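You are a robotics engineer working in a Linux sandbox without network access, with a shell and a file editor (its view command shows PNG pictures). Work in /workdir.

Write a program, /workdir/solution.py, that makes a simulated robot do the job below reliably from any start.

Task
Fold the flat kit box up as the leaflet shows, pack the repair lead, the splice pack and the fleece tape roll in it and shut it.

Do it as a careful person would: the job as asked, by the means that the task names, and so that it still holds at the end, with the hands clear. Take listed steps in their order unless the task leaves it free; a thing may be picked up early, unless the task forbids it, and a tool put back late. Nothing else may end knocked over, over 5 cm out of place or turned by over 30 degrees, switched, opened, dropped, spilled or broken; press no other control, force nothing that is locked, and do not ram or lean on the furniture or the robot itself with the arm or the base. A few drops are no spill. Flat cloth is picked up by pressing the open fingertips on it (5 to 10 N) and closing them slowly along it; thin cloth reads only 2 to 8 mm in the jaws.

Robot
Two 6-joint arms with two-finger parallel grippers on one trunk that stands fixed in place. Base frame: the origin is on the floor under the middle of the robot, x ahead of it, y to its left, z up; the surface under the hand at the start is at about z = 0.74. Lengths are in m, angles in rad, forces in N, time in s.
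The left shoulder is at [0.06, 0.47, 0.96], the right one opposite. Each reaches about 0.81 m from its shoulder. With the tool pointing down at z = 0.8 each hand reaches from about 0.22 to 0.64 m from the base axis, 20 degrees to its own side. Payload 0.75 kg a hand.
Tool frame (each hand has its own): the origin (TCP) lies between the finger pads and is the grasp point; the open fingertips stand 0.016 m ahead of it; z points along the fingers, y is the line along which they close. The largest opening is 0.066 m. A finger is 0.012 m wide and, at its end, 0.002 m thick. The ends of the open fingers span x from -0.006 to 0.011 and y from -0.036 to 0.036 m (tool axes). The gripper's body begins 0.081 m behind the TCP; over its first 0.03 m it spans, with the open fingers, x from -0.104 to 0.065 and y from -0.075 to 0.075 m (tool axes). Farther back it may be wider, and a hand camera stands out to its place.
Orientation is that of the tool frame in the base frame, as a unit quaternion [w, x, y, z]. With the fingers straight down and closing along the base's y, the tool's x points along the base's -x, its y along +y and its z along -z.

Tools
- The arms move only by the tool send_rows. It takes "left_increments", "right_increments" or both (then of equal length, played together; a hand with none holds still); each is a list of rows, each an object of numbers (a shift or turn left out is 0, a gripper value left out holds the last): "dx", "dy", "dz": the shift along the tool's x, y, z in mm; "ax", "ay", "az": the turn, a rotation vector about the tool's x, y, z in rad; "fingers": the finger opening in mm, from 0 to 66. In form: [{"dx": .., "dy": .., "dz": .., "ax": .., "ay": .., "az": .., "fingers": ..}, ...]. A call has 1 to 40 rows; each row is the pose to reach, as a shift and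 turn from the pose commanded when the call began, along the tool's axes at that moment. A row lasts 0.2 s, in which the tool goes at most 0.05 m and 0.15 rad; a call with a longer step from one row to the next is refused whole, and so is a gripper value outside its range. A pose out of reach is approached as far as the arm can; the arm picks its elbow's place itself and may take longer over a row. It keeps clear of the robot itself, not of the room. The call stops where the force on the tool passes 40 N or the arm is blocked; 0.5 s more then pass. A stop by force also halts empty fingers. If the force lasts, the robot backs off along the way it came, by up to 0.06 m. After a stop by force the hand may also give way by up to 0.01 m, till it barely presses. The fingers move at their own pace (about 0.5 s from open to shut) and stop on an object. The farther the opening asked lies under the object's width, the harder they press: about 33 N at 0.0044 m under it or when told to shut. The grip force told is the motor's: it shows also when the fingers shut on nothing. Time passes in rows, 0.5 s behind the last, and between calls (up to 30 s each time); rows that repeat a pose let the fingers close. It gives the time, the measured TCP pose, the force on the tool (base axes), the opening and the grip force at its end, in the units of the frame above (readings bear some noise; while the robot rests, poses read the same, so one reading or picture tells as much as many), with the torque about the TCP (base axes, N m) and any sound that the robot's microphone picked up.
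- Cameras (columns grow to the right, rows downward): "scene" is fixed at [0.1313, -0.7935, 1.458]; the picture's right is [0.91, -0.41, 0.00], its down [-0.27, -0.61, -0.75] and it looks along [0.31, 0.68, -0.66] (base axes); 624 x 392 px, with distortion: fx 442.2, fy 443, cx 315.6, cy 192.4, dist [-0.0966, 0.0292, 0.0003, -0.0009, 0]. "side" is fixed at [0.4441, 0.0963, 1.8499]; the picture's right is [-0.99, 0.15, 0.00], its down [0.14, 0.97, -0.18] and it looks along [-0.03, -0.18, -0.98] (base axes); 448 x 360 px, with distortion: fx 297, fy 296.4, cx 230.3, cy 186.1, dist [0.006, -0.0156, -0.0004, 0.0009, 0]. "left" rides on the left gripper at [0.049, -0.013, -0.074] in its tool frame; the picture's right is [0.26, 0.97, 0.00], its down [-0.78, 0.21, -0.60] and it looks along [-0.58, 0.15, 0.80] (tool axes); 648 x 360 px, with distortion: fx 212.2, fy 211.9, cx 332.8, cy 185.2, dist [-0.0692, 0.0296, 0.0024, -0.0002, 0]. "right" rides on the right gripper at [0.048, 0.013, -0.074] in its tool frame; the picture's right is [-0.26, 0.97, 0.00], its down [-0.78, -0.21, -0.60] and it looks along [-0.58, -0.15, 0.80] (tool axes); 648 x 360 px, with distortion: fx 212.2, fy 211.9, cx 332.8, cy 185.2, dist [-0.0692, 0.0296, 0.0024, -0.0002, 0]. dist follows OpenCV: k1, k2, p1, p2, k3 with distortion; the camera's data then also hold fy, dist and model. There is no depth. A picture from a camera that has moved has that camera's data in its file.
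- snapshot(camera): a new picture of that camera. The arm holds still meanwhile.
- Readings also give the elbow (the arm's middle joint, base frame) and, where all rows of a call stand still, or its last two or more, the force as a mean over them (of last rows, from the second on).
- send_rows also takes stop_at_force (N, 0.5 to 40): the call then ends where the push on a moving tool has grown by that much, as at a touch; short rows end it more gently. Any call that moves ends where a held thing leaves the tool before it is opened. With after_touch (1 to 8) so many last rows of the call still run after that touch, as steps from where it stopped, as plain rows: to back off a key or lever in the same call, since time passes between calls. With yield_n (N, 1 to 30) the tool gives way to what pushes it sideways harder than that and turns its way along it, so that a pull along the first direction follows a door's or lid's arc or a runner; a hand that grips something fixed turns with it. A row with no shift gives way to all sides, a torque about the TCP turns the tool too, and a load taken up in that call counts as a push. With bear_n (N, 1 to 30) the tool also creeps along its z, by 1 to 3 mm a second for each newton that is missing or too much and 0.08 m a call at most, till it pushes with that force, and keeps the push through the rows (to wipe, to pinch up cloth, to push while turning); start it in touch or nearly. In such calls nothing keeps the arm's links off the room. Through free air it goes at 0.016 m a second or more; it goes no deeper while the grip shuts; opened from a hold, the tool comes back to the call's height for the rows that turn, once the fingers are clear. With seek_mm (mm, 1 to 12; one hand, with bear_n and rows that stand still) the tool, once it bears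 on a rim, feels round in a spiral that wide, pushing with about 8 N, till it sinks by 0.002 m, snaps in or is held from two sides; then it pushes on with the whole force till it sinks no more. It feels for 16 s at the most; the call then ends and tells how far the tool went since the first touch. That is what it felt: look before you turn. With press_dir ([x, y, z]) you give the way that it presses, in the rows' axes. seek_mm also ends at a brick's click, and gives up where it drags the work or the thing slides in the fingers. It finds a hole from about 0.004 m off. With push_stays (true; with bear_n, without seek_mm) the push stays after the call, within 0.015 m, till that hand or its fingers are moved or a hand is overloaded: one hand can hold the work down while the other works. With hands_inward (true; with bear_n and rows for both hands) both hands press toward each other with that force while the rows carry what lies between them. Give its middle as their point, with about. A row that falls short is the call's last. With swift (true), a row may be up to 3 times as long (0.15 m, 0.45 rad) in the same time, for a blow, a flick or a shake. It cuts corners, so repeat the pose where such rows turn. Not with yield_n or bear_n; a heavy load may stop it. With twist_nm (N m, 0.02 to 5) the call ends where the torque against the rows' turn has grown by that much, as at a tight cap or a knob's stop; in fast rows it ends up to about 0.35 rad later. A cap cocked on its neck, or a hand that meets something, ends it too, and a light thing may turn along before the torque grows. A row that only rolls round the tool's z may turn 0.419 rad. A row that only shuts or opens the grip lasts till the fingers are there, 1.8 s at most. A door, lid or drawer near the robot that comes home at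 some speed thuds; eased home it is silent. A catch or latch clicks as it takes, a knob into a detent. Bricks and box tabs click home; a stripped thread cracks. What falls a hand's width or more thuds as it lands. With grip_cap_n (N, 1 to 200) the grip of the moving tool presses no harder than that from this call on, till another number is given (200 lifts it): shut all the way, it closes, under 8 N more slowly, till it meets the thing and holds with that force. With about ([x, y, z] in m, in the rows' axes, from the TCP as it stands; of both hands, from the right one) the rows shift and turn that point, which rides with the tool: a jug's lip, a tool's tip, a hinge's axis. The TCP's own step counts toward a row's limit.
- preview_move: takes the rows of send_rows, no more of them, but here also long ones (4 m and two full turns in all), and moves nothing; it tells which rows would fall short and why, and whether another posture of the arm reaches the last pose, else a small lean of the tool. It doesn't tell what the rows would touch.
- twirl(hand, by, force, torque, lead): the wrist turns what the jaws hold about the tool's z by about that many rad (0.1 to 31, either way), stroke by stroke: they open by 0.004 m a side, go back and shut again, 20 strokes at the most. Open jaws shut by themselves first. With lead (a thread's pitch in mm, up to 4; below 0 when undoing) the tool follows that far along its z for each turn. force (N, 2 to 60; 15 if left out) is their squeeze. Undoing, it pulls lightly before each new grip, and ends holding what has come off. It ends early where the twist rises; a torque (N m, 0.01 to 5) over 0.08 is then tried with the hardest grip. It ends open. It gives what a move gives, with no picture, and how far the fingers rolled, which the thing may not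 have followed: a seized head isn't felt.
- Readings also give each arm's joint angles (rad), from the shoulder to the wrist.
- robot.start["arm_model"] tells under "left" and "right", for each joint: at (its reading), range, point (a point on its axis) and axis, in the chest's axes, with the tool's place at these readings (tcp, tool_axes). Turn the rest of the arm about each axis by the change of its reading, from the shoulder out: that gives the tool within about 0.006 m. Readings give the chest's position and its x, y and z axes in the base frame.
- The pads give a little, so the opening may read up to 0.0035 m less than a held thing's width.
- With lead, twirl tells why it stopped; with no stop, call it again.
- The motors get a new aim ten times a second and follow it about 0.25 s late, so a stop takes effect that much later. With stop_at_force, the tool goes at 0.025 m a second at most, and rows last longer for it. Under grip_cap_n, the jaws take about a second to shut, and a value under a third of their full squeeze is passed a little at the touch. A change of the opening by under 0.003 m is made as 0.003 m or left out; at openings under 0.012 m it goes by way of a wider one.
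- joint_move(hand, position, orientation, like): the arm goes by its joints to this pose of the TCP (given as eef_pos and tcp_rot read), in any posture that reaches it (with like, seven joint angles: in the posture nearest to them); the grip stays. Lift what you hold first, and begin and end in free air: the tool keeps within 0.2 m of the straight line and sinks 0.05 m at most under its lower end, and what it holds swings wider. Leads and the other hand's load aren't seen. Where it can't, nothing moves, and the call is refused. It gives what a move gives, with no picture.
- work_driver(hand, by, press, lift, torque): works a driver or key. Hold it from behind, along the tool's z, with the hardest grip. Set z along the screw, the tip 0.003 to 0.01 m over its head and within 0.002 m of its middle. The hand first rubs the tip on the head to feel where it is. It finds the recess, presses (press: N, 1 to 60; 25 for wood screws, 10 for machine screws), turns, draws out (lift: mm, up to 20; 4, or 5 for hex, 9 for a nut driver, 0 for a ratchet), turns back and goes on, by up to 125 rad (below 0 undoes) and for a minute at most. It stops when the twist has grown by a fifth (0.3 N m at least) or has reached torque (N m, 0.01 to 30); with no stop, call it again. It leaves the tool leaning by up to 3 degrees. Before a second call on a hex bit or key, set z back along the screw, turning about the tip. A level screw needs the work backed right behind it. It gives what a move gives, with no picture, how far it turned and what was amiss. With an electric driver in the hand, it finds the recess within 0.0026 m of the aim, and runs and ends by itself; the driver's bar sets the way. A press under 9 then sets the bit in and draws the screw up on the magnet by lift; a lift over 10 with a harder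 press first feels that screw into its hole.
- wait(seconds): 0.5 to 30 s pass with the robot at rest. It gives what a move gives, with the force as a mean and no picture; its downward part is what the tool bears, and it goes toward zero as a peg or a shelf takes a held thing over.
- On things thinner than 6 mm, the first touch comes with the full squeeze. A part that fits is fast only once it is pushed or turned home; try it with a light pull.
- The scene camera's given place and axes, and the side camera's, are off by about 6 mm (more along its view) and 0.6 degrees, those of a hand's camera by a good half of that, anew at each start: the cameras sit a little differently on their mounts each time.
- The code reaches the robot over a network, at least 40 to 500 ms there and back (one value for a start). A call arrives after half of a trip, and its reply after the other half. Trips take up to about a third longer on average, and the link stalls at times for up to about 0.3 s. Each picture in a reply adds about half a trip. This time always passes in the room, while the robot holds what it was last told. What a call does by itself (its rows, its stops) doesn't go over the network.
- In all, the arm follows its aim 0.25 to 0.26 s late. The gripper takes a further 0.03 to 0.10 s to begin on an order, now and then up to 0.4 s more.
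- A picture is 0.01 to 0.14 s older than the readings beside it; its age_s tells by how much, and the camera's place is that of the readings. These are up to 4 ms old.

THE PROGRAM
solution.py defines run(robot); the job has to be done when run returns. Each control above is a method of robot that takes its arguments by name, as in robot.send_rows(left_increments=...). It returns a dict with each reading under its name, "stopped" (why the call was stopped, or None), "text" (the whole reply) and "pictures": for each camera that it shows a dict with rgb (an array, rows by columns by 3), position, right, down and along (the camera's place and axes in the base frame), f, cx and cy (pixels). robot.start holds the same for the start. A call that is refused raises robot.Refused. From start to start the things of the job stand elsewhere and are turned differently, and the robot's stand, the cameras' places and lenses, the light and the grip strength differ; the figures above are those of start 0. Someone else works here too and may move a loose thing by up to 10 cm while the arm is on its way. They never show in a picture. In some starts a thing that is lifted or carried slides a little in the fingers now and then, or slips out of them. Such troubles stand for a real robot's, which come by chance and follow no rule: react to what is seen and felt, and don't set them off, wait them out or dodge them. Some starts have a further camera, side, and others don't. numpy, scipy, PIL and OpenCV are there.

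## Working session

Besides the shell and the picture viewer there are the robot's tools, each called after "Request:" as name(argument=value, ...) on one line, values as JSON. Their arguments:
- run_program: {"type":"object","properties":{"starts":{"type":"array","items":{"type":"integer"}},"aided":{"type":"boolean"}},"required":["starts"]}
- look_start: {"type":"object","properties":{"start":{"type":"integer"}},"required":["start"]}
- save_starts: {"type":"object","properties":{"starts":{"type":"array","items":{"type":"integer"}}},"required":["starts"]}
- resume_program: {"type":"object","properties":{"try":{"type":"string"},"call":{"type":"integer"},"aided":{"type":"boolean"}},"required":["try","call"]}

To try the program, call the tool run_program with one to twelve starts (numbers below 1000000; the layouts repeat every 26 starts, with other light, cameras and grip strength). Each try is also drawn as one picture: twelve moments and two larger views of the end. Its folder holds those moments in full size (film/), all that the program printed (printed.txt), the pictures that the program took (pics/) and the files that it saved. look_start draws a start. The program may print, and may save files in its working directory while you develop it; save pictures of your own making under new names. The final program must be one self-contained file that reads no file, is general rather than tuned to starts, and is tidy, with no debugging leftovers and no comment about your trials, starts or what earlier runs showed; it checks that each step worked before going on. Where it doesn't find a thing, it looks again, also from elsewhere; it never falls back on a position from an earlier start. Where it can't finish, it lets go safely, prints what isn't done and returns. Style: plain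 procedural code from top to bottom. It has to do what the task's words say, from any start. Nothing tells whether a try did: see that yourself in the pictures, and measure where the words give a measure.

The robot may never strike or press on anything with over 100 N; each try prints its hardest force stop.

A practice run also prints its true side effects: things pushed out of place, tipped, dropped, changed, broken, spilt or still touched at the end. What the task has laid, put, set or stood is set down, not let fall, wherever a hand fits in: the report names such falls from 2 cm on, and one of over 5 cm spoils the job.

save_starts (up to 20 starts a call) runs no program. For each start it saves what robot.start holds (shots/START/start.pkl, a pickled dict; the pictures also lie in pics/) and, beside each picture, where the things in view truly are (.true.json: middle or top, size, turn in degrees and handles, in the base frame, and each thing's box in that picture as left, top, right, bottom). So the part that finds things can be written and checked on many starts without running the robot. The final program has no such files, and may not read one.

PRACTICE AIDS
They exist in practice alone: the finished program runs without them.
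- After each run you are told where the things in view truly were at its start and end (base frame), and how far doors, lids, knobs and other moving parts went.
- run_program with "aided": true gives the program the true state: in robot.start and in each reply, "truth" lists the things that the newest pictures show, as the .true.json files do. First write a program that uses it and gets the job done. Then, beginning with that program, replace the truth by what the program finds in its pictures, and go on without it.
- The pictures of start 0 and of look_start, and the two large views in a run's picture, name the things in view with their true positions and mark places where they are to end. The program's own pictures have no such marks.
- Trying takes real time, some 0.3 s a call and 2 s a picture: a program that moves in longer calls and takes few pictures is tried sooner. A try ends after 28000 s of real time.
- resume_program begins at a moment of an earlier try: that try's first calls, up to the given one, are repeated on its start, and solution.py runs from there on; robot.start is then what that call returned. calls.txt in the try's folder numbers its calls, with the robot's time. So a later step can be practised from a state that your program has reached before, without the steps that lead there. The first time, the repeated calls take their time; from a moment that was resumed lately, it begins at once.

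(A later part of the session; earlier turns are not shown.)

```bash
cd /workdir && ls && wc -l src/*.py
```

```text
__pycache__
an1.py
an10.py
an11.py
an2.py
an3.py
an4.py
an5.py
an6.py
an7.py
an8.py
an9.py
an_b.py
an_carve.py
an_d.py
an_e.py
an_f.py
an_i.py
an_j.py
an_j2.py
an_j3.py
an_k.py
an_l.py
an_lay.py
an_lay2.py
an_m.py
an_p.py
an_r.py
an_s.py
an_t.py
an_u.py
an_w.py
an_x.py
an_y.py
b.sh
clean_066.py
clean_074.py
clean_077.py
geo0.py
jt.py
keep_055.py
mk.py
pics
psheet.py
rect0.py
runs
sheet.py
shots
sm.sh
solution.py
src
src_068
src_074
src_077
start0
tk.sh
tr.sh
tw.sh
v
   195 src/cal.py
   115 src/dev.py
    16 src/e1.py
    10 src/e10.py
    13 src/e11.py
    10 src/e12.py
    13 src/e13.py
    13 src/e14.py
    10 src/e15.py
    22 src/e16.py
    25 src/e17.py
    22 src/e18.py
    11 src/e19.py
    28 src/e2.py
    23 src/e20.py
    15 src/e21.py
    25 src/e22.py
     7 src/e23.py
     6 src/e24.py
     5 src/e25.py
     5 src/e26.py
     9 src/e27.py
     5 src/e28.py
    26 src/e29.py
    15 src/e3.py
    10 src/e30.py
     2 src/e31.py
    21 src/e32.py
     3 src/e33.py
    23 src/e4.py
    28 src/e5.py
    35 src/e6.py
    28 src/e7.py
     9 src/e8.py
    15 src/e9.py
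   394 src/fold.py
   243 src/fold_old.py
   251 src/fold_sweep.py
   111 src/geo.py
   177 src/job.py
    71 src/lib0.py
   205 src/lid.py
   205 src/lid_crimp.py
    99 src/lid_v1.py
   202 src/mot.py
    76 src/mot0.py
   265 src/pack.py
   106 src/see.py
    11 src/t1.py
    19 src/t2.py
    11 src/t3.py
    17 src/t4.py
    15 src/t5.py
     8 src/t6.py
   196 src/trk.py
    44 src/vis0.py
  3544 total
```

```bash
cd /workdir && cat src/lid.py
```

```text
def lid_point(back, lid, r, inward=-1.5):
    """Where (b, z) a point lies that is r mm along the lid from its crease and so far inward of it."""
    t = np.radians([back, back + lid])
    return vec(101.5, 1.5) + vec(np.cos(t) @ [48.2, r] - inward * np.sin(t[1]), np.sin(t) @ [48.2, r] + inward * np.cos(t[1]))


def lid_pusher(point, lean):
    """The pose that puts both fingertips at (b, z), the hand reaching in from behind the lid."""
    return at(0, *point), tool(0, -lean, 90), 50


def front_grip(lean, width=0):
    return at(0, -98.2 - lean * 0.23, 13 + max(lean, 0) * 0.1), tool(0, lean, 180), width


def grip_front(h):
    travel({h: above(front_grip(0, 40), 65)})
    land({h: front_grip(0, 40)}, (45, 20, 8))
    follow({h: [front_grip(0)] * 4}, grip_cap_n=200)
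    note('front', h)
    return 6 < opening(h) < 13


def raise_lid(h):
    """Slips the fingers under the lid's end while the other hand tilts the box, and swings the lid and the back wall upright."""
    holder, start, r = other(h), lid_pusher((420, 35), 45), 160 + 40 * (W['fold']['flap'] < 30)
    travel({h: above(start, 40), holder: lookout(holder)}, 80)
    land({h: start}, (15,))
    if not grip_front(holder):
        return False
    move(holder, *front_grip(13), turn=0.04)
    move(h, *lid_pusher((r + 145, 30), 45), step=0.012)
    show('under', h, holder)
    follow({h: [lid_pusher(lid_point(18, 0, r + 5), 60)], holder: [front_grip(0)]}, step=0.008, turn=0.04)
    follow({h: [lid_pusher(lid_point(back, 0, r), 70) for back in (26, 34, 42)]}, step=0.015)
    show('lid', h, holder)
    follow({h: [lid_pusher(lid_point(back, 0, 160), 70) for back in (60, 70, 80, 90, 98)]}, step=0.015)
    show('lid', h, holder)
    pause(10)
    way_back = ((80, 160), (65, 160), (50, r), (35, r), (25, r + 5), (25, r + 100))
    follow({h: [lid_pusher(lid_point(back, 0, reach), 70) for back, reach in way_back]})
    show('lid', h, holder)
    return True


def carry_box(h, goal):
    """Slides the box by its front wall."""
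    steps = []
    for pose in np.linspace(W['box'], goal, 6)[1:]:
        W['box'] = pose
        steps.append(front_grip(0))
    follow({h: steps}, step=0.012)


# For the wings and the flap: where each is pinched and the way the fingers point there, on the flat blank (mm), the angle
# to which it is swung, and the box's turn meanwhile, which brings it into the hand's reach.
LID_FLAPS = {'far wing': ((126, 310, 0), (-0.35, -0.94), 132, 0),
             'near wing': ((-126, 310, 0), (0.35, -0.94), 132, 0.32),
             'flap': ((0, 358, 0), (0, -1), 105, 0)}


def pinch(name, angle, spot=None):
    """The pose that holds a wing or the flap by its faces, when it stands at this angle."""
    turn, shift = (part[NAMES.index(name)] for part in frames(box_state({name: angle})))
    return turn @ vec(*(spot or LID_FLAPS[name][0])) + shift, aim(turn @ vec(*LID_FLAPS[name][1], 0), -turn[:, 0]), 0


def clamp(name, angle, slack, inset=35):
    """The pose with one fingertip under the lid, inset mm from a wing's crease, and the other on that wing's edge."""
    across, height = inset + 40.3 * np.cos(np.radians(angle)), 40.3 * np.sin(np.radians(angle)) + 2
    tilt = max(np.arctan2(across - 3, height + 3), 0.26)
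    width = across * np.sin(tilt) + (height + 6 * np.sin(tilt)) * np.cos(tilt)
    spot = pinch(name, 0, ((97 - inset) * PANELS[name][2][0], 305, -1.5 - 6 * np.sin(tilt)))[0]
    return *by_finger(spot, pinch(name, -np.degrees(tilt))[1], -UP, width)[:2], min(width + slack, 66)


def drawn_back(pose, mm, width):
    return pose[0] - pose[1][:, 2] * mm / 1e3, pose[1], width


def reach_in(h, pose, width):
    """Brings the open fingers to a pose along their own direction."""
    follow({h: [above(drawn_back(pose, 80, width), 20), drawn_back(pose, 45, width)]}, 0.04, 0.14)
    correct(h)
    move(h, *pose[:2], step=0.012)
    correct(h)


def draw_out(h, width):
    follow({h: [drawn_back(W['aim'][h], mm, width) for mm in (0, 0, 0, 80)]})


def bend_in(h, name):
    """Takes a wing or the flap of the raised lid between the fingers, and swings it over about its crease."""
    start, top = W['fold'][name], LID_FLAPS[name][2]
    reach_in(h, pinch(name, start), 60)
    follow({h: [pinch(name, start)] * 4}, grip_cap_n=200)
    show('pinch', h, other(h))
    if 1 < opening(h) < 5:
        follow({h: [pinch(name, angle) for angle in np.linspace(start, top, 16)]}, step=0.01)
        show('swing', h, other(h))
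        pause(10)
        W['fold'][name] = top * 0.58
        follow({h: [pinch(name, angle) for angle in np.linspace(top, W['fold'][name], 6)]}, step=0.01)
    draw_out(h, 30)
    show('free', h, other(h))


def crimp(h, name):
    """Squeezes a standing wing far over toward the lid, so that it springs back to a right angle."""
    start = W['fold'][name]
    reach_in(h, clamp(name, start, 30, 8), 66)
    follow({h: [clamp(name, start, 30, inset) for inset in (17, 26, 35)]}, step=0.008)
    show('in', h, other(h))
    for part in np.array_split(np.linspace(start, 157, 16), 4):
        follow({h: [clamp(name, angle, -2) for angle in part]}, step=0.004, turn=0.06)
        show('crimp %d' % part[-1], h, other(h))
    pause(10)
    W['fold'][name] = 90
    follow({h: [clamp(name, angle, (157 - angle) / 4) for angle in np.linspace(157, 100, 8)]}, step=0.008)
    draw_out(h, 66)
    show('free', h, other(h))


def view_lid(h, ranges):
    """Looks along the raised lid from beyond its end."""
    follow({h: [(at(0, 320, 280), tool(0, 6, 90), 66)]}, 0.04, 0.14)
    learn_lag(h)
    return look([h], ranges)


def straddle(gape, flap, r=26, slack=0):
    """The pose with one fingertip on the lid, which gapes by so many degrees, and the other r mm down its flap."""
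    t = np.radians(flap)
    upper = lid_point(90, 90 - gape, 171)
    lower = lid_point(90, 90 - gape, 193 + r * np.cos(t) + 1.5 * np.sin(t), r * np.sin(t) - 1.5 * np.cos(t))
    span = upper - lower
    return pusher(upper, np.degrees(np.arctan2(span[1], span[0])), np.linalg.norm(span) + slack)


def backstop(z, lean, width):
    """The pose that puts the outer fingertip against the front wall."""
    return by_finger(at(0, -104, z), tool(0, lean, 180), way(0, -1, 0), width)


def shut_lid(h):
    """Swings the lid over until its wings have entered the box, while the other hand keeps the box from sliding."""
    holder, bend = other(h), np.clip(W['fold']['lid'] - 10, 0, 30)
    start = W['fold']['back'] + W['fold']['lid'] - bend - 13
    follow({h: [above(lid_pusher(lid_point(start, bend, 290), 70), 40)]}, 0.04, 0.14)
    learn_lag(h)
    swing = [(start, bend, 260), *[(back, bend, 160) for back in np.linspace(start, 90, 5)]]
    follow({h: [lid_pusher(lid_point(*place), 70 - bend / 3) for place in swing]}, step=0.02)
    follow({h: [lid_pusher(lid_point(90, lid, 150), 70 - lid / 3) for lid in np.linspace(bend, 30, 4)]}, step=0.012)
    show('60', h, holder)
    stops = ((13, 0, 16), (25, 0, 24), (42, 0, 24), (42, 25, 24), (42, 48, 24), (42, 48, 0))
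    follow({holder: [backstop(*stop) for stop in stops]}, step=0.008)
    show('stop', h, holder)
    for lid in (38, 44, 50, 56, 62, 68):
        follow({h: [lid_pusher(lid_point(90, lid, 180 - lid), 70 - lid / 2.7)]}, step=0.008)
        show('lid %d' % lid, h)


def tuck(h):
    """Bends the flap in behind the front wall and presses the lid home, while the other hand backs the box."""
    backer = other(h)
    follow({h: [pusher((-170, 60), 40, 0), pusher((-165, 140), 20, 40), above(straddle(22, 62, slack=18), 40)]})
    learn_lag(h)
    follow({h: [above(straddle(22, 62, slack=18), 15), straddle(16, 62, slack=18)]}, step=0.008)
    show('on', h)
    stop = at(0, 103, 36), tool(0, -45, 90), 60
    follow({backer: [above(W['aim'][backer], 25), (at(0, 135, 95), stop[1], 60), (at(0, 135, 36), None, None)]})
    correct(backer)
    follow({backer: [(at(0, 106, 36), None, None)]}, step=0.006)
    show('stop', backer)
    for gape, flap, r in ((16, 62, 26), (16, 77, 26), (16, 92, 26), (15, 102, 26), (12, 102, 24), (9, 102, 19), (6, 100, 13)):
        follow({h: [straddle(gape, flap, r)]}, step=0.004, turn=0.06, push={h: way(0, (flap - 62) / 5, 0)})
        show('tuck', h)
    follow({h: [pusher(lid_point(90, 84, 171), 10, 60)]}, step=0.004, turn=0.06, push={h: np.zeros(3)})
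    show('off', h)
    if miss_by(h)[2] < 0.012:
        follow({h: [pusher(lid_point(90, 90, 171), 8, 60)]}, step=0.004, push={h: -UP * 8})
    show('home', h)
    pause(15)
    follow({backer: [(at(0, 135, 40), None, None)]})
    rise(HANDS, 120)
    show('free', h)


def lid_is_shut():
    """Looks at the box from both ends, and notes how its lid stands."""
    travel({h: lookout(h, 0, 230) for h in HANDS}, 200)
    pics, options = [snap(h) for h in HANDS], []
    fit_box(pics, (), (20, 12, 7), ['back'])
    for back, flap in ((88, 87), (70, 65), (60, 65), (50, 65), (40, 65)):
        W['fold'].update(back=back, flap=flap)
        options.append((find_fold(pics, 'lid', 0, 96), dict(W['fold'])))
    W['fold'] = max(options, key=lambda option: option[0])[1]
    fit_box(pics, ('back', 'lid'), (9, 6, 4, 3))
    note_fit(1, ('back', 'lid'))
    if any(spot(name, pics, W['box'][:2], (140, 140)) for name in ('repair lead', 'fleece tape roll')):
        W['fold'].update(back=40, lid=0, flap=65)
    return W['fold']['back'] > 80 and W['fold']['back'] + W['fold']['lid'] > 176
```

```bash
cd /workdir && cat src/geo.py src/mot.py
```

```text
"""Folds the flat kit box, packs the repair lead, the splice pack and the fleece tape roll in it, and shuts it."""
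import pickle, time
import re

import cv2
import numpy as np
from scipy.spatial.transform import Rotation as Rot

HANDS = ('left', 'right')
SIGN = {'left': -1.0, 'right': 1.0}
SHOULDER = {'left': np.array([0.06, 0.47, 0.96]), 'right': np.array([0.06, -0.47, 0.96])}
TABLE = 0.74
CARD = 0.003
# All that is known so far: readings, calibration, the hands' aims, the box and its creases, the things.
W = {}
LOG = []
np.set_printoptions(suppress=True, linewidth=200, precision=2)


def vec(*a):
    return np.array(a, float)


def unit(v):
    return np.asarray(v, float) / np.linalg.norm(v)


def rv(v):
    """The rotation matrix of a rotation vector."""
    return cv2.Rodrigues(np.asarray(v, float))[0]


def rx(a):
    return rv([a, 0, 0])


def ry(a):
    return rv([0, a, 0])


def rz(a):
    return rv([0, 0, a])


def rotvec(R):
    return Rot.from_matrix(R).as_rotvec()


def fk(h, q):
    """The tool's place and axes at these joint angles."""
    s = SIGN[h]
    upper = rz(s * q[0]) @ ry(q[1])
    fore = upper @ ry(q[2])
    wrist = fore @ rz(s * q[3]) @ ry(q[4])
    return SHOULDER[h] + upper @ [0.06, 0, 0.3] + fore[:, 2] * 0.3 + wrist[:, 2] * 0.1997, wrist @ rz(s * q[5])


def ik(h, p, R):
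    """The joint angles that give the tool this place and these axes."""
    s = SIGN[h]
    w = p - R[:, 2] * 0.1997 - SHOULDER[h]
    upper, knee = np.hypot(0.06, 0.3), np.arctan2(0.06, 0.3)
    heading = np.arctan2(w[1], w[0])
    bend = np.arccos(np.clip((w @ w - upper ** 2 - 0.09) / (0.6 * upper), -1, 1))
    lean = np.arctan2(np.hypot(w[0], w[1]), w[2]) - np.arctan2(0.3 * np.sin(bend), upper + 0.3 * np.cos(bend))
    M = (rz(heading) @ ry(lean + bend)).T @ R
    return vec(s * heading, lean - knee, bend + knee, s * np.arctan2(M[1, 2], M[0, 2]),
               np.arccos(np.clip(M[2, 2], -1, 1)), s * np.arctan2(M[2, 1], -M[2, 0]))


def stretch(h, p, R):
    """How far the wrist lies from the shoulder."""
    return np.linalg.norm(p - R[:, 2] * 0.1997 - SHOULDER[h])


def read(h, r=None):
    r = r or W['now']
    q = r[h + '_tcp_rot']
    return np.array(r[h + '_eef_pos']), Rot.from_quat([q[1], q[2], q[3], q[0]]).as_matrix()


def read_joints(h, r=None):
    return np.array((r or W['now'])[h + '_joint angles'])[[0, 1, 3, 4, 5, 6]]


def project(pic, q):
    """The pixels of points given in the camera's axes."""
    z = np.maximum(q[..., 2], 1e-3)
    x, y = q[..., 0] / z, q[..., 1] / z
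    k1, k2, p1, p2, k3 = pic['dist']
    r2 = np.minimum(x * x + y * y, 6)
    g = 1 + r2 * (k1 + r2 * (k2 + r2 * k3))
    return np.stack([pic['f'] * (x * g + 2 * p1 * x * y + p2 * (r2 + 2 * x * x)) + pic['cx'],
                     pic['fy'] * (y * g + p1 * (r2 + 2 * y * y) + 2 * p2 * x * y) + pic['cy']], -1)


def in_view(pic, q, uv, border=3):
    rows, cols = pic['rgb'].shape[:2]
    return ((q[..., 2] > 0.02) & (np.hypot(q[..., 0], q[..., 1]) < 2.3 * q[..., 2]) & (uv[..., 0] > border)
            & (uv[..., 0] < cols - 1 - border) & (uv[..., 1] > border) & (uv[..., 1] < rows - 1 - border))


def sample(image, uv):
    uv = uv.astype(np.float32)
    return cv2.remap(image, uv[..., 0], uv[..., 1], cv2.INTER_LINEAR, borderMode=cv2.BORDER_REPLICATE)


def jacobian(h, q):
    p, R = fk(h, q)
    moved = [fk(h, q + e * 1e-5) for e in np.eye(6)]
    return np.array([np.r_[p1 - p, rotvec(R1 @ R.T)] for p1, R1 in moved]).T * 1e5
TIP = vec(0.0035, 0, 0.016)
LAG = np.array([[4, 28, 10, 4, 6, 4], [-4, -12, -10, -4, -4, -4]]) / 1e3
UP = vec(0, 0, 1)
STIFFNESS = vec(200, 260, 280, 100, 100, 20)


def aim(z, x):
    """Tool axes with this z, and x as near this one as can be."""
    z = unit(z)
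    y = unit(np.cross(z, x))
    return np.c_[np.cross(y, z), y, z]


def send(paths, **options):
    """Plays the hands' poses; a stop because card gave way between the fingers only interrupts them and the other hand's push."""
    count = max(len(path) for path in paths.values())
    paths = {h: path + path[-1:] * (count - len(path)) for h, path in paths.items()}
    while any(paths.values()):
        args = {}
        for h, path in paths.items():
            p0, R0 = W['cmd'][h]
            rows = [np.r_[R0.T @ (p - p0) * 1e3, rotvec(R0.T @ R), np.clip(fingers, 0, 66)] for p, R, fingers in path[:40]]
            args[h + '_increments'] = [dict(zip(('dx', 'dy', 'dz', 'ax', 'ay', 'az', 'fingers'), map(float, row))) for row in rows]
        r = W['now'] = W['robot'].send_rows(**args, **options)
        W['cmd'].update({h: path[:40][-1][:2] for h, path in paths.items()})
        note_move(r, options)
        W['clicks'] += r['text'].count('click')
        if not r['stopped'] and 'out of reach' not in r['text']:
            paths = {h: path[40:] for h, path in paths.items()}
            continue
        meant, halted = dict(W['cmd']), HANDS if r['stopped'] else paths
        W['cmd'].update({h: read(h) for h in halted})
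        gave = re.search(r'row (\d+).*left the tool', r['stopped'] or '')
        if not gave or W['load']:
            W['push'].update({h: np.zeros(3) for h in halted})
            W['aim'].update({h: (*tip(h), W['aim'][h][2]) for h in paths})
            return False
        for h in HANDS:
            if h not in paths and W['push'][h].any():
                send({h: between((*read(h), W['aim'][h][2]), (*meant[h], W['aim'][h][2]), 0.03, 0.1)})
        for h, path in paths.items():
            rest = path[min(int(gave[1]), len(path) - 1):]
            paths[h] = [blend((*read(h), rest[0][2]), rest[0], t) for t in (0.35, 0.7)] + rest
    return True


def tip(h):
    """Where the fingertips truly are, and their axes."""
    p, R = fk(h, bent(read_joints(h), W['cal'][h]))
    return p + R @ TIP, R


def motor_joints(h, p, R):
    """The joint readings at which the fingertips truly have this pose."""
    q = ik(h, p - R @ TIP, R)
    return 2 * q - bent(q - W['cal'][h][:6], W['cal'][h]) - W['cal'][h][:6]


def blend(a, b, t):
    return a[0] + (b[0] - a[0]) * t, rv(rotvec(b[1] @ a[1].T) * t) @ a[1], a[2] + (b[2] - a[2]) * t


def between(a, b, step, turn):
    n = int(max(np.linalg.norm(b[0] - a[0]) / step, np.linalg.norm(rotvec(b[1] @ a[1].T)) / turn)) + 1
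    return [blend(a, b, t) for t in np.arange(1, n + 1) / n]


def wrist_way(h, a, b, step, turn):
    """The poses from one to another; a wide turn goes the way round that the wrist's range allows."""
    if np.linalg.norm(rotvec(b[1] @ a[1].T)) < 2:
        return between(a, b, step, turn)
    middle = (a[0] + b[0]) / 2, fk(h, (motor_joints(h, *a[:2]) + motor_joints(h, *b[:2])) / 2)[1], b[2]
    return between(a, middle, step, turn) + between(middle, b, step, turn)


def strain(h, q, force):
    """How far each joint's aim must lead for the fingertips to exert this force."""
    return jacobian(h, q).T @ np.r_[force, np.cross(fk(h, q)[1] @ TIP, force)] / STIFFNESS if force.any() else 0


def follow(routes, step=0.025, turn=0.1, push=None, **options):
    """Moves the fingertips through poses (place, axes, opening in mm), leading each joint by its friction."""
    paths, before = {}, {h: read_joints(h) for h in routes}
    for h, route in routes.items():
        path, last, sent = [], W['aim'][h], (*W['cmd'][h], W['aim'][h][2])
        q0 = motor_joints(h, *last[:2])
        q0 = q0 + strain(h, q0, W['push'][h])
        W['push'][h] = (push or {}).get(h, W['push'][h])
        for goal in route:
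            goal = (goal[0], last[1] if goal[1] is None else goal[1], last[2] if goal[2] is None else goal[2])
            for p, R, fingers in wrist_way(h, last, goal, step, turn):
                q = motor_joints(h, p, R)
                q = q + strain(h, q, W['push'][h])
                way = W['way'][h] = np.clip(W['way'][h] + (q - q0) / 0.002, -1, 1)
                lag = W['lag'][h]
                pose = (*fk(h, q - (lag[0] * (1 - way) + lag[1] * (1 + way)) / 2), fingers)
                path += between(sent, pose, 0.048, 0.145)
                q0, sent = q, pose
            last = goal
        paths[h], W['aim'][h] = path, last
    done = send(paths, **options)
    W['moved'] = {h: read_joints(h) - before[h] for h in routes}
    return done


def learn_lag(h):
    """In free air, learns how far each joint trails its command; what friction can't explain is a command that was reset."""
    lag, way = W['lag'][h], W['way'][h]
    seen = read_joints(h) - ik(h, *W['cmd'][h])
    sliding = (np.abs(way) > 0.99) & (W['moved'].get(h, 0) * way > 0.002)
    likely = np.clip(seen, np.where(sliding & (way < 0), LAG[0], LAG[1]) - 0.014, np.where(sliding & (way > 0), LAG[1], LAG[0]) + 0.014)
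    note_resync(seen - likely, h)
    W['cmd'][h] = fk(h, read_joints(h) - likely)
    for j in range(6):
        side = int(way[j] > 0)
        if sliding[j] or (likely[j] - lag[side, j]) * way[j] < 0:
            lag[side, j] += 0.8 * (likely[j] - lag[side, j])


def miss_by(h):
    return tip(h)[0] - W['aim'][h][0]


def correct(h):
    """Makes the next move take up what the hand has missed in free air."""
    learn_lag(h)
    short = motor_joints(h, *W['aim'][h][:2]) - read_joints(h)
    W['way'][h] = np.where(np.abs(short) > 0.0015, np.sign(short), W['way'][h])


def move(h, p, R=None, fingers=None, **options):
    return follow({h: [(p, R, fingers)]}, **options)


def above(pose, mm):
    return (pose[0] + UP * mm / 1e3, *pose[1:])


def land(goals, heights=(26, 16, 8)):
    """Lowers the hands onto their goals in steps that each correct the last."""
    for height in heights:
        if not follow({h: [above(goal, height)] for h, goal in goals.items()}) and W['now']['stopped']:
            return False
        for h in goals:
            correct(h)
    return follow({h: [goal] for h, goal in goals.items()}, step=0.005)


def snap(name):
    r = W['robot'].snapshot(camera=name)
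    note_snap(name, r)
    return prepare(r['pictures'][name], name, W['now'])


def begin(robot):
    W['robot'], W['now'] = robot, robot.start
    W['cal'] = {n: np.zeros(14 if n in HANDS else 6) for n in dict.fromkeys((*HANDS, *robot.start.get('pictures', ())))}
    W['cmd'] = {h: read(h) for h in HANDS}
    W['aim'] = {h: (*tip(h), W['now'][h + '_grip_width'] * 1e3) for h in HANDS}
    W['push'] = {h: np.zeros(3) for h in HANDS}
    W['way'] = {h: np.zeros(6) for h in HANDS}
    W['lag'] = {h: LAG.copy() for h in HANDS}
    W['moved'], W['things'], W['clicks'] = {}, {}, 0
    W['fold'], W['load'] = dict.fromkeys(NAMES[1:], 0.0), None


def take_sides():
    """The hand at the box's front and the hand at its lid."""
    lid_way = rz(W['box'][2])[:, 1]
    W['far'] = 1.0 if rz(W['box'][2])[0, 0] > 0 else -1.0
    return ('left', 'right') if lid_way[1] < 0 else ('right', 'left')


def way(a, b, z):
    """A direction given in the box's axes."""
    return rz(W['box'][2]) @ vec(a * W['far'], b, z)


def at(a, b, z):
    """A place in mm from the middle of the box floor: a away from the robot, b toward the lid, z over the bench."""
    return way(a, b, z) / 1e3 + [W['box'][0], W['box'][1], TABLE]


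def local(p):
    """The place of a point in the terms of at()."""
    return (p - [W['box'][0], W['box'][1], TABLE]) @ rz(W['box'][2]) * 1e3 * [W['far'], 1, 1]


def tool(lean_a, lean_b, side):
    """Tool axes whose fingers point down, leaning by degrees toward +a and +b, the camera at bearing side (0: +a, 90: +b)."""
    t = np.radians([lean_a, lean_b, side])
    return aim(way(np.tan(t[0]), np.tan(t[1]), -1), way(np.cos(t[2]), np.sin(t[2]), 0))


def by_finger(p, R, toward, opening):
    """The pose that puts the tip of the finger on the side toward at p."""
    return p - R[:, 1] * np.sign(R[:, 1] @ toward) * opening / 2e3, R, opening


def bear(h, force):
    """Presses with this force where the hand is."""
    return follow({h: [W['aim'][h]]}, push={h: np.array(force, float)})
```

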